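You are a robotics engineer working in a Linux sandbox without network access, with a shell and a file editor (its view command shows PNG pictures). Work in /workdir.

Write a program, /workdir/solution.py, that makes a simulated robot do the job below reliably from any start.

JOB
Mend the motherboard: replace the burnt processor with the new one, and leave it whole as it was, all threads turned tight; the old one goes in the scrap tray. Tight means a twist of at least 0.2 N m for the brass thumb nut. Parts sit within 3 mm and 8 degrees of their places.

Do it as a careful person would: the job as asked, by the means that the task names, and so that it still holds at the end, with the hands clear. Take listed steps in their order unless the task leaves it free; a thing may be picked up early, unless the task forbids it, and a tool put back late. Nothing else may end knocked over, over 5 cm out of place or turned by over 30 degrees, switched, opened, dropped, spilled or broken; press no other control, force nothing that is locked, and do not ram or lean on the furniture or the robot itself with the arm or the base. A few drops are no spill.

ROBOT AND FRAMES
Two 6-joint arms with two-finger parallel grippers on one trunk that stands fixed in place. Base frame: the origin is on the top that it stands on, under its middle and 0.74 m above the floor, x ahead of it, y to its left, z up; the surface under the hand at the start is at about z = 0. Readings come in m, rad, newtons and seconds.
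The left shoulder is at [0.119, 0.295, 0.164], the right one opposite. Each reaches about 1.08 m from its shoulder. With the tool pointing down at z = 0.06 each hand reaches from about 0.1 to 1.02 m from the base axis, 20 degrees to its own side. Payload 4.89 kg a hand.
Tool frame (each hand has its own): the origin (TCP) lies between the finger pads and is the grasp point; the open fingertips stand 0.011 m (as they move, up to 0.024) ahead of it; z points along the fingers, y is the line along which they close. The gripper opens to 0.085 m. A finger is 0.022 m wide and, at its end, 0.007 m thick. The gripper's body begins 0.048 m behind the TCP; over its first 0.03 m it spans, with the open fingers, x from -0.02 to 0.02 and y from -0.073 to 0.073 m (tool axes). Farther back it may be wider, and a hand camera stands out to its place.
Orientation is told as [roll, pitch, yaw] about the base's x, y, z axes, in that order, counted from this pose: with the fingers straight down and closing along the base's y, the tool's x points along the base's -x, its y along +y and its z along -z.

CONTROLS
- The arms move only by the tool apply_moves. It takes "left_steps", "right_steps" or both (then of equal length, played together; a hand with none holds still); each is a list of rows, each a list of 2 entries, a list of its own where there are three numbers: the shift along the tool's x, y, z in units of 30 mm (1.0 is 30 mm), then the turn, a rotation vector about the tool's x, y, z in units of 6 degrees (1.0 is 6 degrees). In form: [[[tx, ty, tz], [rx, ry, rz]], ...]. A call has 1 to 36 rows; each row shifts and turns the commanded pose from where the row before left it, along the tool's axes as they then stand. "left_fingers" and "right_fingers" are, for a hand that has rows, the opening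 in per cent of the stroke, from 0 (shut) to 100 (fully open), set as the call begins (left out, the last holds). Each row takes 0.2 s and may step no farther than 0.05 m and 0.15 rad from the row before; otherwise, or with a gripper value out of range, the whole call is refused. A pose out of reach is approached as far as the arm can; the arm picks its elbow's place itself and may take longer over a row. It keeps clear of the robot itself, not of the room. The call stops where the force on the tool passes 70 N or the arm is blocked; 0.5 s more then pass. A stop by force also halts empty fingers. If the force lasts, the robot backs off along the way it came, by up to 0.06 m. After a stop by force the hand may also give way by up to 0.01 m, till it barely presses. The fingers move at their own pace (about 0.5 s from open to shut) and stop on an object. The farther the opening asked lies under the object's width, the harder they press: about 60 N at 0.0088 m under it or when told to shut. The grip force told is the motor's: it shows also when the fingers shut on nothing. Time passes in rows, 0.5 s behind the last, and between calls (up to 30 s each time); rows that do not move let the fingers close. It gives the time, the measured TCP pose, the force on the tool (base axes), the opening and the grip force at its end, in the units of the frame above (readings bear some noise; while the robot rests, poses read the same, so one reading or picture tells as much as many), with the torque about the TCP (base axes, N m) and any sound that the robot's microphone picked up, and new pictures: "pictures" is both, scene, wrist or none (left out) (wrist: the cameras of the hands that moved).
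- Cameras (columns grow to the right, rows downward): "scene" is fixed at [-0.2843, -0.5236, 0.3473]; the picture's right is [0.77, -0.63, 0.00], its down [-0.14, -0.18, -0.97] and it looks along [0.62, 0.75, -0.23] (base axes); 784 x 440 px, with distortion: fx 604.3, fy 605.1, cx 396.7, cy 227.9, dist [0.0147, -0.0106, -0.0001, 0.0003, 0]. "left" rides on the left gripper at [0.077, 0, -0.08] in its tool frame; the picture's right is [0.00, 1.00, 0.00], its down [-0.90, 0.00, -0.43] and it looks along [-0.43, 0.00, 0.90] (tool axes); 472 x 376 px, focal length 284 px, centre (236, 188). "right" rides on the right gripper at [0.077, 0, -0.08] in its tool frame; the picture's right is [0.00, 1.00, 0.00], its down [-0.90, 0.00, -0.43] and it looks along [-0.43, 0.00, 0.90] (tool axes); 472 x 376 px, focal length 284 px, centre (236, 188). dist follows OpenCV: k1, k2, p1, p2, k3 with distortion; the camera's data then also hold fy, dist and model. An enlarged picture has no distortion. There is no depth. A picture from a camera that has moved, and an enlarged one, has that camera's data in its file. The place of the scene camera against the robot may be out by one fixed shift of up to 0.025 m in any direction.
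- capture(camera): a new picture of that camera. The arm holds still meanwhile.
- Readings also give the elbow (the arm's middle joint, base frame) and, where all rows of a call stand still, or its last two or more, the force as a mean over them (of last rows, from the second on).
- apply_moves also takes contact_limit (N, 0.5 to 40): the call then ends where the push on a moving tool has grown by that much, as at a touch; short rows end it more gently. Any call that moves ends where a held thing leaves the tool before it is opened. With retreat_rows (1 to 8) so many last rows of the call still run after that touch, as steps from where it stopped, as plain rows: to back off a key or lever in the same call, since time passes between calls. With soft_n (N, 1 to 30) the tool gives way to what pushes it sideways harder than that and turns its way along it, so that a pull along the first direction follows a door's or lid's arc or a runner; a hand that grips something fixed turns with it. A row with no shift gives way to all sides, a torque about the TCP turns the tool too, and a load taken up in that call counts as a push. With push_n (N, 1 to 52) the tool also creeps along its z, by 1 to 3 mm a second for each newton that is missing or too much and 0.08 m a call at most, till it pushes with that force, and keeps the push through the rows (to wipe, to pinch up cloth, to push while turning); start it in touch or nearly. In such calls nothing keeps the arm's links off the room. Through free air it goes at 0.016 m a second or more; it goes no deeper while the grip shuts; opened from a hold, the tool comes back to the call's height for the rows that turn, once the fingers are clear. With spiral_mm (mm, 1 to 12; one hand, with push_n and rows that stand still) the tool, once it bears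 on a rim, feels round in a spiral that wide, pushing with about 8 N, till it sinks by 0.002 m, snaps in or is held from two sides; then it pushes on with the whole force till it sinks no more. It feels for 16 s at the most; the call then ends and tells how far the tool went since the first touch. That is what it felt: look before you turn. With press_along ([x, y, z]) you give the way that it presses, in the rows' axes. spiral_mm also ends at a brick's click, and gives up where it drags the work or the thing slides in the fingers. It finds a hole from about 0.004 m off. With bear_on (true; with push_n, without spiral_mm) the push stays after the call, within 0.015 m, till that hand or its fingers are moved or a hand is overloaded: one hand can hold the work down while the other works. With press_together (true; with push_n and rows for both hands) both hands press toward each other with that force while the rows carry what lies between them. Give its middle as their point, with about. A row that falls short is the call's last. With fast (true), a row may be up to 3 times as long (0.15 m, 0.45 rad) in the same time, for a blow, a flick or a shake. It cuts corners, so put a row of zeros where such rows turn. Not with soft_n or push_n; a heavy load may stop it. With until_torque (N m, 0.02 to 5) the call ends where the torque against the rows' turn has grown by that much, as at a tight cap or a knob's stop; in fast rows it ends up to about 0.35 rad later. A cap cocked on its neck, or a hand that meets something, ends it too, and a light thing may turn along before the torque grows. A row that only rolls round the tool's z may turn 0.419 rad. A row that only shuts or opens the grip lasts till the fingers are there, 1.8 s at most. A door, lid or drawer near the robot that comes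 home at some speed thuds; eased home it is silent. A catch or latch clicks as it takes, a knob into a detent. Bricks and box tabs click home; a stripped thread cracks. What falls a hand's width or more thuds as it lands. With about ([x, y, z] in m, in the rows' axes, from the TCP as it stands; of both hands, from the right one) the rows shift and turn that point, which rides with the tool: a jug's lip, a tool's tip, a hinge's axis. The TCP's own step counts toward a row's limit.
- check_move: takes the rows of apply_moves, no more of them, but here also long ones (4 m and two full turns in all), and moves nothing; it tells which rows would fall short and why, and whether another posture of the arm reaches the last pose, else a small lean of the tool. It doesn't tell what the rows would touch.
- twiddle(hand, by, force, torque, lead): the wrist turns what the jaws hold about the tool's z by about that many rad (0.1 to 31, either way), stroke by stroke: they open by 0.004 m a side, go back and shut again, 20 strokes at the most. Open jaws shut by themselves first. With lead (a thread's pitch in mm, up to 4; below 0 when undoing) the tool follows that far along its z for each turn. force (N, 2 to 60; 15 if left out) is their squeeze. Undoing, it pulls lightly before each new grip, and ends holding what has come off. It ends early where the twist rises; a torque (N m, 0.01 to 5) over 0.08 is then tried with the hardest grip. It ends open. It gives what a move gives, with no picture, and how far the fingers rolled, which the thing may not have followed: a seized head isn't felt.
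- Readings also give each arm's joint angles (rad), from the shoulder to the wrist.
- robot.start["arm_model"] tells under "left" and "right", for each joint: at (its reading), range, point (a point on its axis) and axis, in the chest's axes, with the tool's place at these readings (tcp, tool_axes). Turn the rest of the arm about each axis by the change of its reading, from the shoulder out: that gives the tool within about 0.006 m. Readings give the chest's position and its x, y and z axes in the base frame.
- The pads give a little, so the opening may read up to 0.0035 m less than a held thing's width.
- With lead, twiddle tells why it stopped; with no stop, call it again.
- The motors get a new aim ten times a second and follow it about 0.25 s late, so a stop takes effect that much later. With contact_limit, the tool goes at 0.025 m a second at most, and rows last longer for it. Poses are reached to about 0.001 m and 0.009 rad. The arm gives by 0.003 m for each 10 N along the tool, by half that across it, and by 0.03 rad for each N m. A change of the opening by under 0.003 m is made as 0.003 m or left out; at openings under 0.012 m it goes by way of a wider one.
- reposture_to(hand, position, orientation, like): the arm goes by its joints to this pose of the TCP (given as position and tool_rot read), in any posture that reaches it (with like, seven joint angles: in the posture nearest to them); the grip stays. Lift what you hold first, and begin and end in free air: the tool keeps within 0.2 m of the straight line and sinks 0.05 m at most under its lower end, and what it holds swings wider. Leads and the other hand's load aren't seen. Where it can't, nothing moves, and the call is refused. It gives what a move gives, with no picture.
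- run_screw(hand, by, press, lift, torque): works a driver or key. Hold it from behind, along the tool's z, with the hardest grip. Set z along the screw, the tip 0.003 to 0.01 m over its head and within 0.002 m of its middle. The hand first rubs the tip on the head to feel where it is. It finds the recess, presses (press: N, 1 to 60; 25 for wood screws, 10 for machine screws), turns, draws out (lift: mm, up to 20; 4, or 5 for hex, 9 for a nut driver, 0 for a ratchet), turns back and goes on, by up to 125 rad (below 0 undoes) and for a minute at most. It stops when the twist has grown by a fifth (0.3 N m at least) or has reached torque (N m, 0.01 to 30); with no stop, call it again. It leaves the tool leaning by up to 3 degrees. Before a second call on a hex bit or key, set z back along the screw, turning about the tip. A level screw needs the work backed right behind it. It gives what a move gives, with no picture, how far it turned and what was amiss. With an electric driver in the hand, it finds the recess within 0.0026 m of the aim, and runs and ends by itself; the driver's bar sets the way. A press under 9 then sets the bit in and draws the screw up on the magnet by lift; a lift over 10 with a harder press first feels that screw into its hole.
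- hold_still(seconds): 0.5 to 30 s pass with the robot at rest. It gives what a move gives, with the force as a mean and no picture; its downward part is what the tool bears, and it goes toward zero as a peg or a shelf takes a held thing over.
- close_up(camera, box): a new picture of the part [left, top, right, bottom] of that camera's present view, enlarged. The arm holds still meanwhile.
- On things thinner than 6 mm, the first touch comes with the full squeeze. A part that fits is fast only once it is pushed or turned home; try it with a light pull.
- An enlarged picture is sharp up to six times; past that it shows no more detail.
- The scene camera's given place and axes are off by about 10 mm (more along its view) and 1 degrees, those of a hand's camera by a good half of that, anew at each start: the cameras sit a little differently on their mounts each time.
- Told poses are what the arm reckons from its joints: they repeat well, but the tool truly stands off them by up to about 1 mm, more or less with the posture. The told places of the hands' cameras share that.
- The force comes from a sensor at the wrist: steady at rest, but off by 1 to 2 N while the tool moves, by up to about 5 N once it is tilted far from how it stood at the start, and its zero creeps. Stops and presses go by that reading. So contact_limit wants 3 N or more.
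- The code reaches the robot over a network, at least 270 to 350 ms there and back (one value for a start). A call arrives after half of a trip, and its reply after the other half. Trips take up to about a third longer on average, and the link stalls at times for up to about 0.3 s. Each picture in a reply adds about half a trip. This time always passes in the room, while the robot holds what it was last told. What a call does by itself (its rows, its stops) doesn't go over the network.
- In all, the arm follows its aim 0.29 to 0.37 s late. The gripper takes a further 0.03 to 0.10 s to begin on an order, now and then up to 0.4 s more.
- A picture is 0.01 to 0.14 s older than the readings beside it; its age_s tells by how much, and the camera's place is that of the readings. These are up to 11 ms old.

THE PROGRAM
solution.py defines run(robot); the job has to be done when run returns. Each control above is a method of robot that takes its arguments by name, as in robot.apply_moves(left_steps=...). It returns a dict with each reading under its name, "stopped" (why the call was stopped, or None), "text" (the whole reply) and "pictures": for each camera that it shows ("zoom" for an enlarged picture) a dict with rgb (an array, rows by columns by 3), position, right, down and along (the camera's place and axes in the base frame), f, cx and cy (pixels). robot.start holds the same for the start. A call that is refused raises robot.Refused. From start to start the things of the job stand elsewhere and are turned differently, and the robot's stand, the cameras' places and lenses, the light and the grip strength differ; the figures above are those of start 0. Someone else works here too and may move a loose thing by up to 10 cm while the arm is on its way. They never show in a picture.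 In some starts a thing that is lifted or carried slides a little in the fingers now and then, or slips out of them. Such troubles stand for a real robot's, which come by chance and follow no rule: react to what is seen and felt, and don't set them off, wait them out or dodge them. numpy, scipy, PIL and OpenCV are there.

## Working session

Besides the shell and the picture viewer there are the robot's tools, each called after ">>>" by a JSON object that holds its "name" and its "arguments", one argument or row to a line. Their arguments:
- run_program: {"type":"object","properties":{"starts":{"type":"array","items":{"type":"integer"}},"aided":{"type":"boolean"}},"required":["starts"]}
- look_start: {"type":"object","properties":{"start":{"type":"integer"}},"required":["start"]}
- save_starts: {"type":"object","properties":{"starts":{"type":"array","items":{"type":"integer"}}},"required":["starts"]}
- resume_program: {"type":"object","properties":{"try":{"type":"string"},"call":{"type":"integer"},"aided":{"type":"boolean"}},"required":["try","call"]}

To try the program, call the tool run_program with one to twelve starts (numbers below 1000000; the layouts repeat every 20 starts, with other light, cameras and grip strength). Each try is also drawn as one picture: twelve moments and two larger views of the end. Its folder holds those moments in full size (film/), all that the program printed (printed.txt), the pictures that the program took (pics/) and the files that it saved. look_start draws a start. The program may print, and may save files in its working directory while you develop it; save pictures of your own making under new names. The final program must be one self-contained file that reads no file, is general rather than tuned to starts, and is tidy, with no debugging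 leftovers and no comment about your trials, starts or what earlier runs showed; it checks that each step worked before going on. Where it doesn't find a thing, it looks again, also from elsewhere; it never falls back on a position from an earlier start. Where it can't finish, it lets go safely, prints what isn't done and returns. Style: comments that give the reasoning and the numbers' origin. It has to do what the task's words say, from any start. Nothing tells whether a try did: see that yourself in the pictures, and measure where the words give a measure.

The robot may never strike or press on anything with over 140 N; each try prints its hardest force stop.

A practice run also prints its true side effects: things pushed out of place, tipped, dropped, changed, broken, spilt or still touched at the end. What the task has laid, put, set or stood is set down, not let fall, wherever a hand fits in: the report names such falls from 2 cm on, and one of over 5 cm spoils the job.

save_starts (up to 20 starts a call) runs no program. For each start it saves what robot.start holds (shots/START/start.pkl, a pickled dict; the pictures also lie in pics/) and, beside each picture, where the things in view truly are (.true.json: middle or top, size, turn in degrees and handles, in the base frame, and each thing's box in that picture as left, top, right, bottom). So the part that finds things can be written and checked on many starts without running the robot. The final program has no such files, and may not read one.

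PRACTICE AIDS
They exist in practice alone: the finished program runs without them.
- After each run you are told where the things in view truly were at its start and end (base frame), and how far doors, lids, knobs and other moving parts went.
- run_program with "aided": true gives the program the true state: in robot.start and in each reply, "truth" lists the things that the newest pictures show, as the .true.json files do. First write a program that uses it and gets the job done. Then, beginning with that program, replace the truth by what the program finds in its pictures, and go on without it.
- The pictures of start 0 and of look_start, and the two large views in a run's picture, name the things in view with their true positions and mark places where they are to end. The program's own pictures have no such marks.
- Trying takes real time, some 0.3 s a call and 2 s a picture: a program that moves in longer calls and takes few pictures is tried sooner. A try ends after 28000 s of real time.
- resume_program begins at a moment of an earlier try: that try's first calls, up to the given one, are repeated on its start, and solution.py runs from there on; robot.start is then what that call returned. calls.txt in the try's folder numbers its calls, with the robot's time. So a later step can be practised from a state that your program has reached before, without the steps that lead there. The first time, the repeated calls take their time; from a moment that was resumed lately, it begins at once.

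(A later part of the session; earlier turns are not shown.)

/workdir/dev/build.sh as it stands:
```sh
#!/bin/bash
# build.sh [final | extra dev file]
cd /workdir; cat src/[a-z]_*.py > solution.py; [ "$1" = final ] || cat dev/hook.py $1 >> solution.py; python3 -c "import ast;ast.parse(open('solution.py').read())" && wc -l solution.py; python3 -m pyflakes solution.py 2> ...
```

```bash
cd /workdir && cat dev/drops.py dev/stack.py; dev/build.sh >/dev/null; timeout 500 python3 dev/mock.py 4 2>&1 | tail -2; dev/build.sh final; cp solution.py final_v7.py; rm -rf src_v13; cp -r src src_v13; dev/build.sh dev/drops.py; awk 'length>110' final_v7.py
```

```text
# drop what is carried, at random places on the way
_drop = {'count': {}, 'P': 0.35, 'MAX': 1, 'SALT': 3}
_travel = Job.travel
def _travel2(self, goal, gap=None):
    hand, part = self.hand, self.hand.load
    rng = _drop.setdefault('rng', np.random.default_rng(int(abs(self.eye.mount_error[0, 3]) * 1e5) + 1000 * _drop.get('SALT', 0)))
    if part and _drop['count'].get(part.name, 0) < _drop['MAX'] and rng.random() < _drop['P']:
        path = next(filter(hand.can_follow, self.ways(goal, None)), None)
        if path is not None:
            _drop['count'][part.name] = _drop['count'].get(part.name, 0) + 1
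            near = [k for k, T in enumerate(path) if self.relief(0.01).under(T[:3, 3]) > 0]
            k = rng.choice(near) if near and rng.random() < 0.7 else rng.integers(len(path))
            hand.follow(path[:k + 1]); _say('  PRINT DROP', part.name, _six(hand.tool @ part.grip))
            hand.release(hand.gap + 0.006); raise Dropped
    return _travel(self, goal, gap)
Job.travel = _travel2
# as if somebody had moved a loose part onto the place that is chosen next
_drop.update(P=0.22, SALT=5)
_fp = Job.free_place; _st = {'n': 0}
def _fp2(self, part, rest):
    frame = _fp(self, part, rest)
    rng = _st.setdefault('rng', np.random.default_rng(int(abs(self.eye.mount_error[1, 3]) * 1e5)))
    loose = [p for p in self.parts[:5] if p is not part and p.frame[2, 3] < .002 and not p.doubtful and p.name not in _st]
    if loose and _st['n'] < 2 and _st.get('last') is not part and rng.random() < 0.5:
        victim = loose[rng.integers(len(loose))]; true = victim.frame; _st['n'] += 1; _st[victim.name] = 1; _st['last'] = part
        victim.frame = shift(*0.1 * unit((frame - true)[:2, 3])) @ true
        frame = shift(*(true - frame)[:2, 3] + rng.uniform(-.025, .025, 2)) @ frame
        _say('  PRINT STACK', part.name, 'on', victim.name, _six(true), _six(frame))
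    return frame
Job.free_place = _fp2
def print(*a):
    _say('PRINT', *a)
    if 'Looking' not in a[0] and 'slipped' not in a[0]: _b.print(int(_J.get('clock', 0)), str(a[0])[:90])
767 The motherboard is mended.
770 done 770.5000000000177
2204 solution.py
2294 solution.py
```

>>> {"name": "run_program", "arguments": {
  "starts": [466,486,461,467,478,462,465,468,470,471,475,460],
  "aided": true
}}

```text
start 466: the program ran to its end; ended at 1586 s after 810 calls; force stops 0; side effects: none; picture: runs/065_start466/film.png
truly, at the start (base frame, m): new processor middle [0.046, -0.144, 0.019], turned -64.0 degrees; heat sink middle [0.165, 0.05, 0.044], turned -90.0 degrees; clamp bar middle [0.165, 0.05, 0.06], turned -90.0 degrees; brass thumb nut middle [0.165, 0.1, 0.073], turned -90.0 degrees; brass thumb nut middle [0.165, 0.0, 0.073], turned -90.0 degrees; cooling fan middle [0.165, 0.05, 0.083], turned -90.0 degrees; scrap tray inside top [0.25, -0.22, 0.004], turned -90.0 degrees; cooler leaflet middle [0.423, -0.035, 0.133], turned -90.0 degrees
truly, at the end (base frame, m): new processor middle [0.046, -0.144, 0.019], turned -64.0 degrees; heat sink middle [0.165, 0.05, 0.044], turned -90.0 degrees; clamp bar middle [0.165, 0.05, 0.06], turned -90.0 degrees; brass thumb nut middle [0.45, -0.37, 0.013], turned -157.0 degrees; brass thumb nut middle [0.161, -0.101, 0.008], turned 71.0 degrees; cooling fan middle [0.34, -0.371, 0.015], turned -90.0 degrees; scrap tray inside top [0.25, -0.22, 0.004], turned -90.0 degrees; scrap tray middle [0.25, -0.22, 0.013], turned -90.0 degrees; cooler leaflet middle [0.423, -0.035, 0.133], turned -90.0 degrees
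314 The second thumb nut has slipped out of the fingers.
316 Looking for the second thumb nut.
375 Looking for the second thumb nut.
473 Looking for the second thumb nut.
532 The second thumb nut has slipped out of the fingers.
533 Looking for the second thumb nut.
556 Looking for the second thumb nut.
636 Looking for the second thumb nut.
701 Looking for the second thumb nut.
765 Looking for the second thumb nut.
828 Looking for the second thumb nut.
890 Looking for the second thumb nut.
953 Looking for the second thumb nut.
1016 Looking for the second thumb nut.
1079 Looking for the second thumb nut.
1141 Looking for the second thumb nut.
1205 Looking for the second thumb nut.
1270 Looking for the second thumb nut.
1332 Looking for the second thumb nut.
1395 Looking for the second thumb nut.
1458 Looking for the second thumb nut.
1520 Looking for the second thumb nut.
1581 Stopped: cannot grip the second thumb nut. Not done: the second thumb nut taken off; the clamp bar taken off;

start 486: the program ran to its end; ended at 2119 s after 899 calls; force stops 0; side effects: none; picture: runs/065_start486/film.png
truly, at the start (base frame, m): new processor middle [0.045, -0.144, 0.019], turned -64.0 degrees; heat sink middle [0.165, 0.05, 0.044], turned -90.0 degrees; clamp bar middle [0.165, 0.05, 0.06], turned -90.0 degrees; brass thumb nut middle [0.165, 0.1, 0.073], turned -90.0 degrees; brass thumb nut middle [0.165, 0.0, 0.073], turned -90.0 degrees; cooling fan middle [0.165, 0.05, 0.083], turned -90.0 degrees; scrap tray inside top [0.25, -0.22, 0.004], turned -90.0 degrees; cooler leaflet middle [0.423, -0.035, 0.133], turned -90.0 degrees
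truly, at the end (base frame, m): new processor middle [0.045, -0.144, 0.019], turned -64.0 degrees; heat sink middle [0.165, 0.05, 0.044], turned -90.0 degrees; clamp bar middle [0.165, 0.05, 0.06], turned -90.0 degrees; brass thumb nut middle [0.165, 0.1, 0.073], turned -90.0 degrees; brass thumb nut middle [0.165, 0.0, 0.073], turned -90.0 degrees; cooling fan middle [0.229, 0.008, 0.041], turned -107.0 degrees; scrap tray inside top [0.25, -0.22, 0.004], turned -90.0 degrees
78 The fan has slipped out of the fingers.
80 Looking for the fan.
1277 Looking for the fan.
2108 Stopped: cannot find the fan. Not done: the fan taken off; the first thumb nut taken off; the second thumb nut

start 461: the program ran to its end; ended at 1419 s after 750 calls; force stops 0; side effects: none; picture: runs/065_start461/film.png
truly, at the start (base frame, m): new processor middle [0.089, -0.095, 0.019], turned -108.0 degrees; heat sink middle [0.165, 0.05, 0.044], turned -90.0 degrees; clamp bar middle [0.165, 0.05, 0.06], turned -90.0 degrees; brass thumb nut middle [0.165, 0.1, 0.073], turned -90.0 degrees; brass thumb nut middle [0.165, 0.0, 0.073], turned -90.0 degrees; cooling fan middle [0.165, 0.05, 0.083], turned -90.0 degrees; scrap tray inside top [0.25, -0.22, 0.004], turned -90.0 degrees; cooler leaflet middle [0.421, 0.094, 0.133], turned -97.0 degrees; scrap tray middle [0.25, -0.22, 0.013], turned -90.0 degrees
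truly, at the end (base frame, m): heat sink middle [0.165, 0.05, 0.045], turned -90.0 degrees; clamp bar middle [0.164, 0.051, 0.06], turned -90.0 degrees; brass thumb nut middle [0.165, 0.1, 0.073], turned -6.0 degrees; brass thumb nut middle [0.165, 0.0, 0.073], turned -49.0 degrees; cooling fan middle [0.165, 0.05, 0.083], turned -90.0 degrees; burnt processor middle [0.289, -0.287, 0.007], turned 25.0 degrees; scrap tray inside top [0.26, -0.28, 0.004], turned -65.0 degrees; scrap tray middle [0.26, -0.28, 0.013], turned -65.0 degrees; pink pad middle [0.089, -0.096, 0.008], turned -107.0 degrees; cooler leaflet middle [0.421, 0.094, 0.133], turned -97.0 degrees
192 The first thumb nut has slipped out of the fingers.
194 Looking for the first thumb nut.
299 Looking for the scrap tray.
359 Looking for the first thumb nut.
654 The burnt processor has slipped out of the fingers.
663 Looking for the burnt processor.
1313 The fan has slipped out of the fingers.
1315 Looking for the fan.
1414 The motherboard is mended.

start 467: the program ran to its end; ended at 2794 s after 1470 calls; force stops 0; side effects: none; picture: runs/065_start467/film.png
truly, at the start (base frame, m): heat sink middle [0.165, -0.05, 0.044], turned -90.0 degrees; clamp bar middle [0.165, -0.05, 0.06], turned -90.0 degrees; brass thumb nut middle [0.165, 0.0, 0.073], turned -90.0 degrees; brass thumb nut middle [0.165, -0.1, 0.073], turned -90.0 degrees; cooling fan middle [0.165, -0.05, 0.083], turned -90.0 degrees; cooler leaflet middle [0.405, 0.067, 0.133], turned -82.0 degrees; scrap tray middle [0.25, -0.32, 0.013], turned -90.0 degrees
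truly, at the end (base frame, m): heat sink middle [0.165, -0.05, 0.045], turned 90.0 degrees; clamp bar middle [0.165, -0.05, 0.06], turned -91.0 degrees; brass thumb nut middle [0.165, 0.0, 0.073], turned -15.0 degrees; brass thumb nut middle [0.165, -0.1, 0.073], turned -33.0 degrees; cooling fan middle [0.165, -0.05, 0.083], turned -90.0 degrees; burnt processor middle [0.251, -0.32, 0.007], turned 90.0 degrees; scrap tray inside top [0.25, -0.32, 0.004], turned -90.0 degrees; scrap tray middle [0.25, -0.32, 0.013], turned -90.0 degrees; cooler leaflet middle [0.405, 0.067, 0.133], turned -82.0 degrees
87 Looking for the fan.
428 Looking for the heat sink.
511 The burnt processor has slipped out of the fingers.
518 Looking for the burnt processor.
599 Looking for the burnt processor.
666 Looking for the burnt processor.
722 The burnt processor has slipped out of the fingers.
732 Looking for the burnt processor.
811 Looking for the burnt processor.
1071 The first thumb nut has slipped out of the fingers.
1073 Looking for the first thumb nut.
1295 The second thumb nut has slipped out of the fingers.
1297 Looking for the second thumb nut.
1347 Looking for the second thumb nut.
1400 Looking for the second thumb nut.
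1446 Looking for the second thumb nut.
1474 Taking the cooler off to get at the second thumb nut.
1662 Looking for the second thumb nut.
1710 Looking for the second thumb nut.
1765 The second thumb nut has slipped out of the fingers.
1767 Looking for the second thumb nut.
1821 Looking for the second thumb nut.
1922 Looking for the second thumb nut.
2008 The heat sink has slipped out of the fingers.
2010 Looking for the heat sink.
2088 Looking for the heat sink.
2428 The second thumb nut has slipped out of the fingers.
2430 Looking for the second thumb nut.
2789 The motherboard is mended.

start 478: the program ran to its end; ended at 2138 s after 1188 calls; force stops 0; side effects: none; picture: runs/065_start478/film.png
truly, at the start (base frame, m): new processor middle [0.042, -0.178, 0.019], turned -125.0 degrees; heat sink middle [0.165, -0.05, 0.044], turned -90.0 degrees; clamp bar middle [0.165, -0.05, 0.06], turned -90.0 degrees; brass thumb nut middle [0.165, 0.0, 0.073], turned -90.0 degrees; brass thumb nut middle [0.165, -0.1, 0.073], turned -90.0 degrees; cooling fan middle [0.165, -0.05, 0.083], turned -90.0 degrees; cooler leaflet middle [0.452, -0.032, 0.133], turned -81.0 degrees; scrap tray middle [0.25, -0.32, 0.013], turned -90.0 degrees
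truly, at the end (base frame, m): heat sink middle [0.165, -0.05, 0.044], turned -90.0 degrees; clamp bar middle [0.165, -0.05, 0.06], turned 90.0 degrees; brass thumb nut middle [0.165, 0.0, 0.073], turned 81.0 degrees; brass thumb nut middle [0.165, -0.1, 0.073], turned 170.0 degrees; cooling fan middle [0.165, -0.05, 0.083], turned -90.0 degrees; burnt processor middle [0.251, -0.32, 0.007], turned -180.0 degrees; scrap tray inside top [0.25, -0.32, 0.004], turned -90.0 degrees; scrap tray middle [0.25, -0.32, 0.013], turned -90.0 degrees; pink pad middle [0.04, -0.184, 0.008], turned -120.0 degrees; cooler leaflet middle [0.452, -0.032, 0.133], turned -81.0 degrees
345 The clamp bar has slipped out of the fingers.
347 Looking for the clamp bar.
407 Looking for the clamp bar.
466 Looking for the clamp bar.
526 Looking for the clamp bar.
557 Taking the cooler off to get at the clamp bar.
597 Looking for the clamp bar.
685 Looking for the clamp bar.
780 Looking for the clamp bar.
921 The burnt processor has slipped out of the fingers.
929 Looking for the burnt processor.
1174 The first thumb nut has slipped out of the fingers.
1176 Looking for the first thumb nut.
1275 Looking for the first thumb nut.
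1370 Looking for the first thumb nut.
1459 Looking for the first thumb nut.
2133 The motherboard is mended.

start 462: the program ran to its end; ended at 686 s after 356 calls; force stops 3, the hardest at 117 N; side effects: none; picture: runs/065_start462/film.png
truly, at the start (base frame, m): new processor middle [0.029, -0.203, 0.019], turned -59.0 degrees; heat sink middle [0.165, -0.05, 0.044], turned -90.0 degrees; clamp bar middle [0.165, -0.05, 0.06], turned -90.0 degrees; brass thumb nut middle [0.165, 0.0, 0.073], turned -90.0 degrees; brass thumb nut middle [0.165, -0.1, 0.073], turned -90.0 degrees; cooling fan middle [0.165, -0.05, 0.083], turned -90.0 degrees; scrap tray inside top [0.238, -0.237, 0.004], turned 80.0 degrees; cooler leaflet middle [0.497, -0.058, 0.133], turned -110.0 degrees; scrap tray middle [0.238, -0.237, 0.013], turned 80.0 degrees
truly, at the end (base frame, m): new processor middle [0.16, -0.07, 0.037], turned -77.0 degrees; clamp bar middle [0.45, -0.4, 0.005], turned -90.0 degrees; brass thumb nut middle [0.28, 0.219, 0.008], turned 68.0 degrees; cooling fan middle [0.22, 0.129, 0.015], turned -90.0 degrees; burnt processor middle [0.238, -0.238, 0.007], turned 171.0 degrees; scrap tray inside top [0.238, -0.237, 0.004], turned 80.0 degrees; scrap tray middle [0.238, -0.237, 0.013], turned 80.0 degrees; pink pad middle [0.029, -0.203, 0.008], turned -59.0 degrees; cooler leaflet middle [0.497, -0.058, 0.133], turned -110.0 degrees
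381 Looking for the heat sink.
509 The new processor has slipped out of the fingers.
510 Looking for the new processor.
573 Looking for the new processor.
636 Looking for the new processor.
682 Stopped: something unseen is in the way. Not done: the new processor put on; the heat sink put on; the clamp b

start 465: the program ran to its end; ended at 1493 s after 821 calls; force stops 0; side effects: none; picture: runs/065_start465/film.png
truly, at the start (base frame, m): new processor middle [0.017, -0.188, 0.019], turned -76.0 degrees; heat sink middle [0.165, -0.05, 0.044], turned -90.0 degrees; clamp bar middle [0.165, -0.05, 0.06], turned -90.0 degrees; brass thumb nut middle [0.165, 0.0, 0.073], turned -90.0 degrees; brass thumb nut middle [0.165, -0.1, 0.073], turned -90.0 degrees; cooling fan middle [0.165, -0.05, 0.083], turned -90.0 degrees; burnt processor middle [0.165, -0.05, 0.029], turned -90.0 degrees; scrap tray inside top [0.25, -0.32, 0.004], turned -90.0 degrees; cooler leaflet middle [0.468, -0.057, 0.133], turned -96.0 degrees
truly, at the end (base frame, m): heat sink middle [0.54, -0.4, 0.013], turned -90.0 degrees; clamp bar middle [0.34, -0.491, 0.005], turned -90.0 degrees; brass thumb nut middle [0.431, -0.39, 0.008], turned 85.0 degrees; brass thumb nut middle [0.34, -0.381, 0.008], turned -15.0 degrees; cooling fan middle [0.191, 0.129, 0.015], turned -59.0 degrees; burnt processor middle [0.229, -0.301, 0.007], turned -88.0 degrees; scrap tray inside top [0.206, -0.325, 0.004], turned -95.0 degrees; scrap tray middle [0.206, -0.325, 0.013], turned -95.0 degrees; cooler leaflet middle [0.468, -0.057, 0.133], turned -96.0 degrees
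79 The fan has slipped out of the fingers.
81 Looking for the fan.
147 Looking for the fan.
312 The first thumb nut has slipped out of the fingers.
314 Looking for the first thumb nut.
373 Looking for the first thumb nut.
428 Looking for the first thumb nut.
490 Looking for the first thumb nut.
550 Looking for the first thumb nut.
604 Looking for the first thumb nut.
668 Looking for the first thumb nut.
731 Looking for the first thumb nut.
805 Looking for the first thumb nut.
889 Looking for the first thumb nut.
976 Looking for the first thumb nut.
1055 Looking for the first thumb nut.
1220 The second thumb nut has slipped out of the fingers.
1222 Looking for the second thumb nut.
1420 Looking for the burnt processor.
1484 Stopped: row 1 steps farther than a row can; nothing moved. Not done: the burnt processor laid in the scrap tr

start 468: the program ran to its end; ended at 1255 s after 543 calls; force stops 0; side effects: none; picture: runs/065_start468/film.png
truly, at the start (base frame, m): new processor middle [0.008, -0.132, 0.019], turned -67.0 degrees; heat sink middle [0.165, 0.05, 0.044], turned -90.0 degrees; clamp bar middle [0.165, 0.05, 0.06], turned -90.0 degrees; brass thumb nut middle [0.165, 0.1, 0.073], turned -90.0 degrees; brass thumb nut middle [0.165, 0.0, 0.073], turned -90.0 degrees; cooling fan middle [0.165, 0.05, 0.083], turned -90.0 degrees; scrap tray inside top [0.25, -0.22, 0.004], turned -90.0 degrees; cooler leaflet middle [0.499, -0.038, 0.133], turned -76.0 degrees; scrap tray middle [0.25, -0.22, 0.013], turned -90.0 degrees
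truly, at the end (base frame, m): new processor middle [0.008, -0.132, 0.019], turned -67.0 degrees; heat sink middle [0.165, 0.05, 0.044], turned -90.0 degrees; clamp bar middle [0.165, 0.05, 0.06], turned -90.0 degrees; brass thumb nut middle [0.165, 0.1, 0.073], turned -90.0 degrees; brass thumb nut middle [0.165, 0.0, 0.073], turned -90.0 degrees; cooling fan middle [0.118, -0.063, 0.019], turned -90.0 degrees; scrap tray inside top [0.25, -0.22, 0.004], turned -90.0 degrees
78 The fan has slipped out of the fingers.
79 Looking for the fan.
1242 Stopped: cannot find the fan. Not done: the fan taken off; the first thumb nut taken off; the second thumb nut

start 470: the program ran to its end; ended at 1651 s after 864 calls; force stops 0; side effects: none; picture: runs/065_start470/film.png
truly, at the start (base frame, m): new processor middle [0.06, -0.121, 0.019], turned -57.0 degrees; heat sink middle [0.165, 0.05, 0.044], turned -90.0 degrees; clamp bar middle [0.165, 0.05, 0.06], turned -90.0 degrees; brass thumb nut middle [0.165, 0.1, 0.073], turned -90.0 degrees; brass thumb nut middle [0.165, 0.0, 0.073], turned -90.0 degrees; cooling fan middle [0.165, 0.05, 0.083], turned -90.0 degrees; scrap tray inside top [0.25, -0.22, 0.004], turned -90.0 degrees; cooler leaflet middle [0.387, 0.16, 0.133], turned -88.0 degrees; scrap tray middle [0.25, -0.22, 0.013], turned -90.0 degrees
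truly, at the end (base frame, m): heat sink middle [0.165, 0.05, 0.044], turned -90.0 degrees; clamp bar middle [0.165, 0.051, 0.06], turned -90.0 degrees; brass thumb nut middle [0.165, 0.1, 0.073], turned -82.0 degrees; brass thumb nut middle [0.165, 0.0, 0.073], turned -101.0 degrees; cooling fan middle [0.165, 0.05, 0.083], turned -90.0 degrees; burnt processor middle [0.255, -0.249, 0.007], turned 101.0 degrees; scrap tray inside top [0.255, -0.248, 0.004], turned -80.0 degrees; scrap tray middle [0.255, -0.248, 0.013], turned -80.0 degrees; pink pad middle [0.061, -0.121, 0.008], turned -57.0 degrees; cooler leaflet middle [0.387, 0.16, 0.133], turned -88.0 degrees
193 The first thumb nut has slipped out of the fingers.
194 Looking for the first thumb nut.
249 Looking for the first thumb nut.
347 Looking for the first thumb nut.
429 Looking for the first thumb nut.
637 The clamp bar has slipped out of the fingers.
638 Looking for the clamp bar.
720 Looking for the clamp bar.
784 Looking for the clamp bar.
1260 The second thumb nut has slipped out of the fingers.
1262 Looking for the second thumb nut.
1646 The motherboard is mended.

start 471: the program ran to its end; ended at 813 s after 410 calls; force stops 0; side effects: none; picture: runs/065_start471/film.png
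truly, at the start (base frame, m): new processor middle [0.044, -0.143, 0.019], turned -61.0 degrees; heat sink middle [0.165, 0.05, 0.044], turned -90.0 degrees; clamp bar middle [0.165, 0.05, 0.06], turned -90.0 degrees; brass thumb nut middle [0.165, 0.1, 0.073], turned -90.0 degrees; brass thumb nut middle [0.165, 0.0, 0.073], turned -90.0 degrees; cooling fan middle [0.165, 0.05, 0.083], turned -90.0 degrees; scrap tray inside top [0.25, -0.22, 0.004], turned -90.0 degrees; cooler leaflet middle [0.51, -0.023, 0.133], turned -107.0 degrees
truly, at the end (base frame, m): new processor middle [0.044, -0.143, 0.019], turned -61.0 degrees; heat sink middle [0.165, 0.05, 0.044], turned -90.0 degrees; clamp bar middle [0.165, 0.05, 0.06], turned -90.0 degrees; brass thumb nut middle [0.348, -0.332, 0.008], turned 26.0 degrees; brass thumb nut middle [0.36, -0.46, 0.008], turned -86.0 degrees; cooling fan middle [0.25, 0.229, 0.015], turned -90.0 degrees; scrap tray inside top [0.25, -0.22, 0.004], turned -90.0 degrees; scrap tray middle [0.25, -0.22, 0.013], turned -90.0 degrees; cooler leaflet middle [0.511, -0.023, 0.133], turned -107.0 degrees
193 The first thumb nut has slipped out of the fingers.
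195 Looking for the first thumb nut.
221 Looking for the first thumb nut.
323 Looking for the first thumb nut.
401 Looking for the first thumb nut.
575 The second thumb nut has slipped out of the fingers.
577 Looking for the second thumb nut.
631 Looking for the second thumb nut.
730 Looking for the second thumb nut.
796 Stopped: no room to put the second thumb nut down. Not done: the second thumb nut taken off; the clamp bar tak

start 475: the program ran to its end; ended at 1645 s after 878 calls; force stops 0; side effects: none; picture: runs/065_start475/film.png
truly, at the start (base frame, m): new processor middle [0.119, -0.067, 0.019], turned -64.0 degrees; heat sink middle [0.165, 0.15, 0.044], turned -90.0 degrees; clamp bar middle [0.165, 0.15, 0.06], turned -90.0 degrees; brass thumb nut middle [0.165, 0.2, 0.073], turned -90.0 degrees; brass thumb nut middle [0.165, 0.1, 0.073], turned -90.0 degrees; cooling fan middle [0.165, 0.15, 0.083], turned -90.0 degrees; scrap tray inside top [0.25, -0.12, 0.004], turned -90.0 degrees; cooler leaflet middle [0.497, 0.076, 0.133], turned -106.0 degrees; scrap tray middle [0.25, -0.12, 0.013], turned -90.0 degrees
truly, at the end (base frame, m): heat sink middle [0.165, 0.15, 0.045], turned -91.0 degrees; clamp bar middle [0.165, 0.151, 0.06], turned -90.0 degrees; brass thumb nut middle [0.165, 0.2, 0.073], turned -109.0 degrees; brass thumb nut middle [0.165, 0.1, 0.073], turned 151.0 degrees; cooling fan middle [0.165, 0.15, 0.083], turned -90.0 degrees; burnt processor middle [0.252, -0.12, 0.007], turned 1.0 degrees; scrap tray inside top [0.251, -0.12, 0.004], turned -90.0 degrees; scrap tray middle [0.251, -0.12, 0.013], turned -90.0 degrees; pink pad middle [0.119, -0.067, 0.008], turned -64.0 degrees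; cooler leaflet middle [0.497, 0.076, 0.133], turned -106.0 degrees
191 The first thumb nut has slipped out of the fingers.
193 Looking for the first thumb nut.
248 Looking for the first thumb nut.
346 Looking for the first thumb nut.
432 Looking for the first thumb nut.
779 The new processor has slipped out of the fingers.
781 Looking for the new processor.
881 The heat sink has slipped out of the fingers.
882 Looking for the heat sink.
998 Looking for the heat sink.
1640 The motherboard is mended.

start 460: the program ran to its end; ended at 2613 s after 1364 calls; force stops 0; side effects: none; picture: runs/065_start460/film.png
truly, at the start (base frame, m): new processor middle [0.105, -0.071, 0.019], turned -55.0 degrees; heat sink middle [0.165, 0.15, 0.044], turned -90.0 degrees; clamp bar middle [0.165, 0.15, 0.06], turned -90.0 degrees; brass thumb nut middle [0.165, 0.2, 0.073], turned -90.0 degrees; brass thumb nut middle [0.165, 0.1, 0.073], turned -90.0 degrees; cooling fan middle [0.165, 0.15, 0.083], turned -90.0 degrees; cooler leaflet middle [0.414, 0.262, 0.133], turned -86.0 degrees
truly, at the end (base frame, m): heat sink middle [0.165, 0.15, 0.044], turned -90.0 degrees; clamp bar middle [0.165, 0.15, 0.06], turned -90.0 degrees; brass thumb nut middle [0.165, 0.2, 0.073], turned -94.0 degrees; brass thumb nut middle [0.165, 0.1, 0.073], turned 101.0 degrees; cooling fan middle [0.165, 0.15, 0.083], turned -90.0 degrees; burnt processor middle [0.25, -0.119, 0.007], turned -1.0 degrees; scrap tray inside top [0.25, -0.12, 0.004], turned -90.0 degrees; scrap tray middle [0.25, -0.12, 0.013], turned -90.0 degrees; pink pad middle [0.105, -0.071, 0.008], turned -55.0 degrees; cooler leaflet middle [0.414, 0.262, 0.133], turned -86.0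 degrees
329 The second thumb nut has slipped out of the fingers.
330 Looking for the second thumb nut.
416 The clamp bar has slipped out of the fingers.
418 Looking for the clamp bar.
549 The burnt processor has slipped out of the fingers.
555 Looking for the burnt processor.
1241 The fan has slipped out of the fingers.
1243 Looking for the fan.
1312 Looking for the fan.
1368 The fan has slipped out of the fingers.
1370 Looking for the fan.
2504 Looking for the fan.
2608 The motherboard is mended.
```

```bash
cd /workdir; cp final_v6.py solution.py; cat dev/lg.sh dev/raw.sh; W=200 dev/raw.sh "065*462" 495 690 | cut -c1-200 | head -120
```

```text
#!/bin/bash
# lg.sh rundir [from to]: the log without single calls
f=$(ls -d /workdir/runs/$1*/ | head -1); grep -v '^ *[0-9.]* *#\|find pic\|check:' $f/log.txt | awk -v a=${2:-0} -v b=${3:-99999} '($1+0>=a && $1+0<=b)' | sed 's/  */ /g; s/\[ /[/g' | cut -c1-${W:-190}
#!/bin/bash
f=$(ls -d /workdir/runs/$1*/ | head -1); awk -v a=${2:-0} -v b=${3:-99999} '($1+0>=a && $1+0<=b)' $f/log.txt | sed "s/  */ /g; s/\[ /[/g; s/'right_fingers'/f/; s/apply //" | cut -c1-${W:-200}
 495.2 #261 2 {f: 61.2} [25.5 -197.7 69.8] [-0.3 -14.8 -58.8] F [-0.6, -0.5, -0.1] Mz 0.04 gap 52.5 0.0 
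 496.6 #262 2 [26.7 -198.1 59.9] [-0.1 -15.3 -59.1] F [-0.3, -0.2, -0.2] Mz 0.03 gap 52.5 0.0 
 498.9 #263 7 {'contact_limit': 5} [26.1 -197.3 34.9] [0. -14.7 -58.7] F [-0.6, -0.2, 0.0] Mz 0.04 gap 52.5 0.0 
 500.2 #264 1 {f: 35.3} [26.1 -197.2 35. ] [0. -14.7 -58.7] F [-0.7, 0.0, -0.2] Mz 0.05 gap 39.9 43.3 
 500.2 #265 close_up [158, 192, 300, 305] 
 500.2 find pic 265 [29.5 -203.2 15.8][0. 0.1 31.2] col 0.83 met 0.72 t 0.1
 500.2 GRIP new processor [29.5 -203.2 15.8][0. 0.1 31.2] in tool [-1.8 -0.2 20.3] T [29 -203 19] y-59.0 t0
 502.6 #266 4 [25.7 -197.7 46.4] [0. -14.7 -58.7] F [-0.7, -0.1, -1.0] Mz 0.01 gap 39.9 42.9 
 502.6 OFFER new processor
 507.7 #268 19 [157.9 -57.5 126.1] [-0.1 -14.9 -87.3] F [-0.6, -0.4, -0.6] Mz 0.03 gap 39.9 42.4 
 507.7 PRINT DROP new processor [158. -64.5 106.9][-0.1 0.1 2.7]
 509.0 #269 1 {f: 54.0} [157.8 -57.6 126.1] [0. -14.9 -87.2] F [-0.7, -0.4, -0.3] Mz 0.03 gap 45.6 0.1 
 509.0 PRINT The new processor has slipped out of the fingers.
 510.6 #270 3 [157.6 -57.8 175.9] [-0.1 -14.9 -87.3] F [-0.7, 0.1, -0.4] Mz 0.03 gap 45.6 0.1 
 510.6 PICK new processor
 510.6 LOCATE new processor
 510.6 PRINT Looking for the new processor.
 518.6 #273 31 {f: 100.0} [149. -50.3 250.1] [-0.1 -0.2 89.7] F [0.1, 0.3, -0.5] Mz 0.0 gap 85.2 0.1 
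 518.6 #274 capture 
 518.6 SUSPECTS pic 274 [[162, -78, 25], [165, -50, 25], [123, -85, 25]] T [159 -78 35] y-86.0 t31
 524.5 #277 9 {f: 100.0} [163.1 -78.2 159.6] [-0.4 0.1 90.2] F [-0.1, 0.0, -0.2] Mz 0.01 gap 85.2 0.0 
 524.5 #278 close_up [141, 95, 328, 244] 
 531.3 #281 23 {f: 100.0} [161.6 -76.8 158.9] [0. 0.4 -30. ] F [0.1, 0.2, -0.5] Mz 0.01 gap 85.2 0.1 
 531.3 #282 close_up [111, 76, 346, 263] 
 540.6 #285 35 {f: 100.0} [162.3 -77.3 158.7] [0.2 0.4 -179.9] F [-0.2, 0.1, -0.1] Mz 0.01 gap 85.2 0.1 
 540.6 #286 close_up [138, 95, 325, 244] 
 540.6 INSPECT new processor True at [162. -78. 25.] pic 286 best mid [159.2 -78.3 35.1] tilt 32 col 0.65 met 0.77 t 5 took mid [159. -78. 35.] tilt 32 T [159 -78 35] y-86.0 t31
 540.6 SET_RIGHT new processor
 540.6 TAKE_STOCK new processor
 540.6 LOCATE scrap tray
 551.9 #289 19 {f: 100.0} [248.4 -227. 150.1] [0.3 0. 90.1] F [-0.1, -0.2, 0.1] Mz 0.01 gap 85.2 0.0 
 551.9 #290 close_up [117, 22, 400, 247] 
 551.9 find pic 290 [238.4 -237. 0.4][-0. 0.4 -99.6] col 1.00 met 0.92 t 0.2
 551.9 SIGHT scrap tray True [238.4 -237. 0.4][-0. 0.4 -99.6] T [238 -237 13] y80.0 t0
 551.9 DRAG_OUT new processor
 557.0 #293 13 {f: 0.0} [174.2 -109.8 98.8] [-1. 2.6 90.1] F [3.2, -3.9, 0.0] Mz 0.02 gap 0.0 0.0 >> stops so far: 1, the hardest at 87 N / stopped in row 12 (right hand): the force on the tool passed
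 557.0 BACK_OFF 
 558.6 #294 3 [173.4 -110.3 148.7] [-0.8 2.3 90.1] F [-0.2, 0.3, -0.2] Mz 0.0 gap 0.0 0.1 >> stops so far: 1, the hardest at 87 N
 558.6 PRINT no way to [159.2 -78.3 109.2][0. 0. 90.]
 564.0 #297 19 {f: 0.0} [159.5 -78.1 109.5] [-0.2 -0.1 0. ] F [0.0, 0.2, 0.1] Mz 0.0 gap 0.0 0.0 >> stops so far: 1, the hardest at 87 N
 568.7 #298 27 {'contact_limit': 5} [159.8 -77.4 76.2] [-0.3 -0.1 0.1] F [-0.1, 0.7, 0.7] Mz 0.02 gap 0.0 0.1 >> stops so far: 1, the hardest at 87 N / stopped in row 19 (right hand): the force on the
 572.5 #299 14 {'push_n': 5} [156.5 -63.2 68.5] [0.1 -0.1 0. ] F [-0.2, 0.5, 0.3] Mz 0.02 gap 0.0 0.1 >> stops so far: 1, the hardest at 87 N
 573.8 #300 2 [156.7 -63.3 108.4] [0.2 -0.1 0. ] F [0.2, 0.4, -0.5] Mz 0.0 gap 0.0 0.0 >> stops so far: 1, the hardest at 87 N
 573.8 LOCATE new processor
 573.8 PRINT Looking for the new processor.
 579.2 #303 19 {f: 100.0} [149.9 -49.9 249.7] [-0.2 0.1 90.1] F [-0.1, -0.1, -0.2] Mz 0.01 gap 84.9 0.2 >> stops so far: 1, the hardest at 87 N
 579.2 #304 capture 
 579.2 SUSPECTS pic 304 [[163, -77, 25], [165, -50, 25], [124, -84, 25]] T [160 -78 34] y-84.0 t31
 585.2 #307 10 {f: 100.0} [162.7 -77.2 134.9] [0.3 -0.1 90. ] F [-0.2, 0.0, 0.0] Mz 0.02 gap 84.9 0.0 >> stops so far: 1, the hardest at 87 N
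 585.2 #308 close_up [125, 97, 335, 264] 
 591.9 #311 23 {f: 100.0} [162.8 -77.1 140.4] [0. -0.2 -30.1] F [-0.2, 0.2, -0.1] Mz 0.02 gap 84.9 0.0 >> stops so far: 1, the hardest at 87 N
 591.9 #312 close_up [100, 74, 356, 278] 
 601.1 #315 35 {f: 100.0} [163.2 -77.6 139.7] [0.2 -0.1 179.6] F [0.0, 0.1, -0.4] Mz 0.01 gap 84.9 0.0 >> stops so far: 1, the hardest at 87 N
 601.1 #316 close_up [127, 96, 333, 260] 
 601.1 INSPECT new processor True at [163. -77. 25.] pic 316 best mid [160.5 -78. 34.9] tilt 32 col 0.64 met 0.78 t 6 took mid [160. -78. 35.] tilt 32 T [160 -78 34] y-84.0 t31
 601.1 SET_RIGHT new processor
 601.1 TAKE_STOCK new processor
 601.1 LOCATE scrap tray
 613.0 #319 19 {f: 100.0} [248.7 -226.1 150.3] [0.1 0. 90.2] F [-0.2, -0.1, -0.3] Mz 0.01 gap 84.9 0.1 >> stops so far: 1, the hardest at 87 N
 613.0 #320 close_up [117, 20, 402, 247] 
 613.0 find pic 320 [238.3 -237.1 0.3][0.1 0.4 -99.6] col 1.00 met 0.95 t 0.3
 613.0 SIGHT scrap tray True [238.3 -237.1 0.3][0.1 0.4 -99.6] T [238 -237 13] y80.0 t0
 613.0 DRAG_OUT new processor
 618.3 #323 13 {f: 0.0} [174.5 -109.7 98.6] [-0.8 3.4 90.5] F [4.3, -4.0, -0.6] Mz 0.0 gap 0.0 0.1 >> stops so far: 2, the hardest at 117 N / stopped in row 12 (right hand): the force on the tool pass
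 618.3 BACK_OFF 
 619.8 #324 3 [173.4 -110.2 149.1] [-0.9 2.9 90.3] F [-0.3, -0.2, -0.7] Mz 0.01 gap 0.0 0.0 >> stops so far: 2, the hardest at 117 N
 619.8 PRINT no way to [160.5 -78. 108.7][0. 0. 90.]
 625.3 #327 19 {f: 0.0} [161.1 -77.9 108.8] [-0.1 0.1 -0.2] F [-0.2, 0.1, 0.0] Mz 0.01 gap 0.0 0.1 >> stops so far: 2, the hardest at 117 N
 629.8 #328 27 {'contact_limit': 5} [160.6 -77.6 76.1] [-0.1 0.1 -0.2] F [0.4, 0.5, 0.3] Mz 0.03 gap 0.0 0.2 >> stops so far: 2, the hardest at 117 N / stopped in row 19 (right hand): the force on the
 635.0 #329 21 {'push_n': 5} [136. -61.1 66.8] [-0.1 0. -0.2] F [1.8, -0.3, 4.8] Mz 0.01 gap 0.0 0.2 >> stops so far: 2, the hardest at 117 N
 636.3 #330 2 [135.7 -61.4 105.4] [-0.1 0.1 -0.2] F [-0.2, 0.0, -0.3] Mz 0.02 gap 0.0 0.0 >> stops so far: 2, the hardest at 117 N
 636.3 LOCATE new processor
 636.3 PRINT Looking for the new processor.
 641.7 #333 19 {f: 100.0} [149.8 -50. 249.8] [0. 0.1 90.2] F [0.1, 0.0, -0.6] Mz 0.0 gap 85.2 0.0 >> stops so far: 2, the hardest at 117 N
 641.7 #334 capture 
 641.7 SUSPECTS pic 334 [[162, -67, 25], [121, -63, 0], [122, -101, 25]] T [160 -70 37] y-77.0 t19
 647.8 #337 10 {f: 100.0} [161.7 -66. 135.3] [0. 0.1 90.2] F [0.1, -0.1, -0.3] Mz 0.02 gap 85.2 0.1 >> stops so far: 2, the hardest at 117 N
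 647.8 #338 close_up [127, 97, 337, 264] 
 654.6 #341 23 {f: 100.0} [161.4 -66.4 139.8] [0.1 -0.1 -29.9] F [-0.1, 0.1, -0.5] Mz 0.01 gap 85.2 0.1 >> stops so far: 2, the hardest at 117 N
 654.6 #342 close_up [99, 75, 355, 279] 
 663.7 #345 35 {f: 100.0} [160.9 -66.4 140.1] [0. -0.3 179.7] F [0.0, -0.3, -0.1] Mz 0.01 gap 85.2 0.0 >> stops so far: 2, the hardest at 117 N
 663.7 #346 close_up [128, 95, 334, 258] 
 663.7 INSPECT new processor True at [162. -67. 25.] pic 346 best mid [160.2 -69.8 36.7] tilt 20 col 0.65 met 0.82 t 6 took mid [160. -70. 37.] tilt 20 T [160 -70 37] y-77.0 t19
 663.7 SET_RIGHT new processor
 663.7 TAKE_STOCK new processor
 663.7 LOCATE scrap tray
 675.7 #349 19 {f: 100.0} [249.4 -226.4 150.6] [-0.2 -0.2 90. ] F [-0.3, -0.1, -0.2] Mz 0.0 gap 85.2 0.1 >> stops so far: 2, the hardest at 117 N
 675.7 #350 close_up [120, 20, 404, 246] 
 675.7 find pic 350 [238.5 -236.9 0.3][0.1 0.5 -99.6] col 1.00 met 0.94 t 0.2
 675.7 SIGHT scrap tray True [238.5 -236.9 0.3][0.1 0.5 -99.6] T [238 -237 13] y80.0 t0
 675.7 DRAG_OUT new processor
 681.0 #353 15 {f: 0.0} [174.9 -109.8 103.8] [0. 1.1 90. ] F [0.7, -0.1, -0.2] Mz 0.0 gap 0.0 0.1 >> stops so far: 3, the hardest at 117 N / stopped in row 13 (right hand): the force on the tool passe
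 681.0 BACK_OFF 
 682.5 #354 3 [174.4 -111. 153.7] [-0.1 0.8 90. ] F [0.0, -0.1, -0.5] Mz 0.0 gap 0.0 0.0 >> stops so far: 3, the hardest at 117 N
 682.5 PRINT Stopped: something unseen is in the way. Not done: the new processor put on; the heat sink put on; the clamp bar put on; the first thumb nut screwed on; the second thumb nut screwed on; t
 682.5 WITHDRAW 
 684.0 #355 3 [174.7 -110.6 199.8] [-0.1 0.9 90. ] F [-0.1, -0.2, -0.4] Mz 0.01 gap 0.0 0.0 >> stops so far: 3, the hardest at 117 N
 685.7 #356 4 {f: 100.0} [174.2 -110.9 320.1] [-0.3 0.7 90. ] F [-0.3, -0.1, -0.4] Mz 0.0 gap 85.2 0.0 >> stops so far: 3, the hardest at 117 N
```

```bash
cd /workdir && W=200 dev/raw.sh "065*465" 1445 1493 | cut -c1-200 | tail -40; cat dev/hook.py
```

```text
1465.8 #785 close_up [168, 199, 313, 315] 
1465.8 find pic 785 [165.5 -48.8 25.5][-0.1 -0. -0.4] col 0.78 met 0.70 t 0.1
1465.8 GRIP burnt processor [165.5 -48.8 25.5][-0.1 -0. -0.4] in tool [-1.2 -0.4 19.5] T [165 -50 29] y-90.0 t0
1468.3 #786 5 [165. -50.6 60.3] [0.1 -0.2 90. ] F [-0.6, 0.4, 0.2] Mz -0.01 gap 39.9 44.4 
1468.3 check: right hand would fall short: row 9, 10 (row 9: the arm would meet the robot's body; short by 0.006 m and 0.087 rad; another postur
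1468.3 check: right hand would fall short: row 4, 5, 6 (row 4: the arm would meet the robot's body; short by 0.004 m and 0.017 rad; no clear pos
1468.3 check: right hand would fall short: row 1, 2 (row 1: the arm would meet the robot's body; short by 0.031 m and 0.017 rad; another posture
1468.3 check: right hand would fall short: row 8, 9, 10 (row 8: the arm would meet the robot's body; short by 0.004 m and 0.052 rad; another pos
1468.3 check: right hand would fall short: row 4, 5, 6 (row 4: the arm would meet the robot's body; short by 0.043 m and 0.244 rad; no clear pos
1468.3 check: right hand would fall short: row 1, 2 (row 1: the arm would meet the robot's body; short by 0.014 m and 0.0 rad; another posture o
1468.3 check: right hand would fall short: row 10 (row 10: the arm would meet the robot's body; short by 0.038 m and 0.0 rad; no clear posture r
1468.3 check: right hand would fall short: row 8, 9, 10 (row 8: the arm would meet the robot's body; short by 0.013 m and 0.14 rad; another post
1468.3 check: right hand would fall short: row 8, 9, 10 (row 8: the arm would meet the robot's body; short by 0.033 m and 0.349 rad; another pos
1468.3 check: right hand would fall short: row 5, 6, 7 (row 5: the arm would meet the robot's body; short by 0.011 m and 0.07 rad; no clear post
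1468.3 check: right hand would fall short: row 3 (row 3: the arm would meet the robot's body; short by 0.038 m and 0.0 rad; no clear posture rea
1468.3 check: right hand would fall short: row 5, 6, 7 (row 5: the arm would meet the robot's body; short by 0.013 m and 0.087 rad; no clear pos
1468.3 check: right hand would fall short: row 2, 3 (row 2: the arm would meet the robot's body; short by 0.06 m and 0.052 rad; no clear posture
1468.3 check: right hand would fall short: row 7 (row 7: the arm would meet the robot's body; short by 0.044 m and 0.0 rad; no clear posture rea
1468.3 check: right hand would fall short: row 3 (row 3: the arm would meet the robot's body; short by 0.016 m and 0.0 rad; no clear posture rea
1468.3 check: right hand would fall short: row 5, 6, 7 (row 5: the arm would meet the robot's body; short by 0.047 m and 0.279 rad; no clear pos
1468.3 check: right hand would fall short: row 2, 3 (row 2: the arm would meet the robot's body; short by 0.041 m and 0.035 rad; another posture
1468.3 check: right hand would fall short: row 6, 7 (row 6: the arm would meet the robot's body; short by 0.039 m and 0.227 rad; no clear postur
1468.3 check: right hand would fall short: row 3 (row 3: the arm would meet the robot's body; short by 0.007 m and 0.0 rad; no clear posture rea
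1468.3 check: right hand would fall short: row 2, 3 (row 2: the arm would meet the robot's body; short by 0.117 m and 0.157 rad; no clear postur
1468.3 check: right hand would fall short: row 11 (row 11: the arm would meet the robot's body; short by 0.038 m and 0.0 rad; no clear posture r
1468.3 check: right hand would fall short: row 6, 7 (row 6: the arm would meet the robot's body; short by 0.004 m and 0.017 rad; no clear postur
1468.3 check: right hand would fall short: row 3 (row 3: the arm would meet the robot's body; short by 0.012 m and 0.0 rad; no clear posture rea
1468.3 check: right hand would fall short: row 6, 7 (row 6: the arm would meet the robot's body; short by 0.023 m and 0.14 rad; no clear posture
1468.3 check: right hand would fall short: row 2, 3 (row 2: the arm would meet the robot's body; short by 0.006 m and 0.0 rad; another posture o
1484.9 #814 36 [234.8 -301. 62.2] [0.2 -0.2 90. ] F [-0.7, 0.3, 1.2] Mz -0.01 gap 39.9 44.6 >> right hand out of reach, approached as far as the arm can: row 27 (row 27: the arm would meet the robot's
1484.9 PRINT Stopped: row 1 steps farther than a row can; nothing moved. Not done: the burnt processor laid in the scrap tray; the new processor put on; the heat sink put on; the clamp bar put on; the
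1484.9 WITHDRAW 
1484.9 FREE_PLACE burnt processor
1484.9 PLACE [460. -490. 0.][0. 0. -0.4]
1484.9 SET_DOWN burnt processor
1487.3 #817 2 [234.9 -300.9 62.2] [0.1 -0.2 90. ] F [-0.6, 0.4, 1.0] Mz -0.01 gap 39.9 44.5 
1487.3 PRINT DROP burnt processor [235.3 -299.6 42.7][-0.1 -0. -0.4]
1488.8 #818 1 {f: 54.0} [234.9 -300.9 62.2] [0.1 -0.2 90. ] F [-0.6, 0.4, 1.5] Mz -0.02 gap 46.5 0.1 
1490.7 #819 5 [234.9 -300.5 199.8] [0.1 -0.2 90. ] F [-1.0, 0.7, 0.6] Mz -0.03 gap 46.5 0.1 
1492.5 #820 4 {f: 100.0} [235.4 -300.3 319.9] [0.1 -0.2 90. ] F [-1.2, -0.5, 0.5] Mz -0.02 gap 85.2 0.0 


# ======== development hook
import time as _time, traceback as _tb, builtins as _b
np.set_printoptions(precision=2, suppress=True, linewidth=200)
_log = open('log.txt', 'w'); _J = {}
def _say(*a):
    _log.write('%6.1f ' % _J.get('clock', 0) + ' '.join(map(str, a)) + '\n'); _log.flush()
def print(*a): _say('PRINT', *a); _b.print(int(_J.get('clock', 0)), *[str(x)[:110] for x in a])
def _six(T): return '%s%s' % (np.round(T[:3, 3] * 1e3, 1), np.round(rotation_vector(T) / DEG, 1))
class _Robot:
    def __init__(s, r): s.r = r; s.start = r.start; s.Refused = r.Refused; s.n = 0
    def __getattr__(s, name):
        def call(**kw):
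            rep = getattr(s.r, name)(**kw); s.n += 1
            if name == 'check_move':
                if 'every row' not in rep['text']: _say('   check:', rep['text'][:130].replace('\n', ' '))
                return rep
            _J['clock'] = rep.get('clock', _J.get('clock', 0))
            if rep.get('pictures'): _J['truth'] = rep.get('truth'); _J['pic'] = s.n
            if 'right_position' not in rep:
                _say('   #%d' % s.n, name, kw.get('box', ''), '')
                return rep
            extra = [l for l in rep['text'].split('\n') if not l.startswith(('clock', 'left_', 'right_', 'chest', 'head pan')) and 'joints allow' not in l]
            opts = {k: (round(v, 1) if isinstance(v, float) else v) for k, v in kw.items() if 'steps' not in k and k not in ('camera', 'hand')}
            _say('   #%d' % s.n, name[:5], len(kw.get('right_steps', [])) or '', opts or '', np.array(rep['right_position']) * 1e3, np.round(np.degrees(rep['right_tool_rot']), 1), 'F', rep['right_wrist_force'], 'Mz', rep['right_moment'][2], 'gap %.1f' % (rep['right_finger_gap'] * 1e3), rep['right_grasp_force'], '>> ' + ' / '.join(extra)[:400] if extra else '')
            return rep
        return call
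def _truth(name):
    key = {'burnt processor': 'burnt', 'new processor': 'new', 'scrap tray': 'tray'}.get(name, name.split()[-1])
    return ' '.join('%s y%s t%s' % (np.round(np.array(t['centre']) * 1e3).astype(int), t['yaw'], t.get('tilt')) for t in (_J.get('truth') or []) if key in t['name'] and 'centre' in t)
_find = find
def find(views, shape, guess, *a, **k):
    t = _time.process_time(); fit = _find(views, shape, guess, *a, **k)
    _say('      find pic', _J.get('pic'), _six(fit.frame), 'col %.2f met %.2f t %.1f' % (fit.colour, fit.met, _time.process_time() - t))
    return fit
_anyhow = find_anyhow
def find_anyhow(views, shape, *a):
    t = _time.process_time()
    fits = _anyhow(views, shape, *a); fit = max(fits, key=merit)
    _J['any'] = 'pic %s best mid %s tilt %.0f col %.2f met %.2f t %.0f' % (_J.get('pic'), np.round(apply(fit.frame, shape.middle) * 1e3, 1), tilt_of(fit.frame) / DEG, fit.colour, fit.met, _time.process_time() - t)
    return fits
def _wrap(name):
    f = getattr(Job, name)
    def g(self, *a, **k):
        th = a[0] if a and isinstance(a[0], Thing) else None
        if name not in ('check_grip', 'note_grip', 'see', 'nut_height', 'suspects', 'misfit', 'travel', 'inspect'): _say(name.upper(), th.name if th else '')
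        before = getattr(th, 'grip', None)
        r = f(self, *a, **k)
        if name == 'see': _say('  SIGHT', th.name, r, _six(th.frame), 'T', _truth(th.name))
        if name == 'note_grip' and r: _say('  GRIP', th.name, _six(self.hand.tool @ th.grip), 'in tool', np.round(th.grip[:3, 3] * 1e3, 1), 'T', _truth(th.name))
        if name == 'check_grip': _say('  HELD', th.name, None if r is None else 'change ' + _six(inv(before) @ th.grip) + ' middle ' + _six(r @ shift(*th.shape.middle)), 'T', _truth(th.name))
        if name == 'nut_height': _say('  NUT', r and round(r * 1e3, 2), 'T', _truth(th.name))
        if name == 'inspect': _say('  INSPECT', th.name, bool(r), 'at', np.round(a[1] * 1e3), _J.get('any'), 'took mid %s tilt %.0f' % (np.round(apply(max(r, key=merit).frame, th.shape.middle) * 1e3), tilt_of(max(r, key=merit).frame) / DEG) if r else '', 'T', _truth(th.name))
        if name == 'suspects': _say('  SUSPECTS pic', _J.get('pic'), [np.round(p * 1e3).astype(int).tolist() for p in r], 'T', _truth(th.name))
        if name == 'misfit': _say('  MISFIT', th.name, round(r * 1e3, 2), _six(inv(th.seat) @ th.frame), 'T', _truth(th.name))
        if name == 'travel' and not r: _say('  PRINT no way to', _six(a[0] @ DOWN))
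        if name == 'free_place': _say('  PLACE', _six(r))
        if name == 'calibrate': _say('  CAL', _six(self.eye.mount_error), _six(self.board.frame)); np.savez('cal.npz', e=self.eye.mount_error, b=self.board.frame, c=self.eye.bench_chroma)
        if name == 'survey': cv2.imwrite('map.png', np.dstack([self.bench.bare.reshape(self.bench.form) * 255, np.clip(self.bench.clearance.reshape(self.bench.form) * 1000, 0, 255), (self.bench.clearance.reshape(self.bench.form) == 0) * 255]).astype(np.uint8))
        return r
    setattr(Job, name, g)
for _n in _WRAPPED if '_WRAPPED' in dir() else 'survey calibrate see locate pick note_grip check_grip set_down free_place take_off unscrew scrap offer push_home put_on nut_height set_right take_stock back_off topple drag_out inspect suspects misfit travel screw_on twist_tight tighten withdraw'.split():
    if hasattr(Job, _n): _wrap(_n)
import pickle as _pk, os as _os
def _start_number(robot):
    for k in range(20):
        if np.allclose(_pk.load(open('/workdir/shots/%d/start.pkl' % k, 'rb'))['right_position'], robot.start['right_position'], atol=1e-3): return k
_run = run
def run(robot):
    try:
        _say(_os.getcwd(), _start_number(robot)); _J['start'] = _start_number(robot)
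        (_dev if '_dev' in globals() else _run)(_Robot(robot))
    except Exception: _say(_tb.format_exc()); _b.print(_tb.format_exc()[-600:])
```

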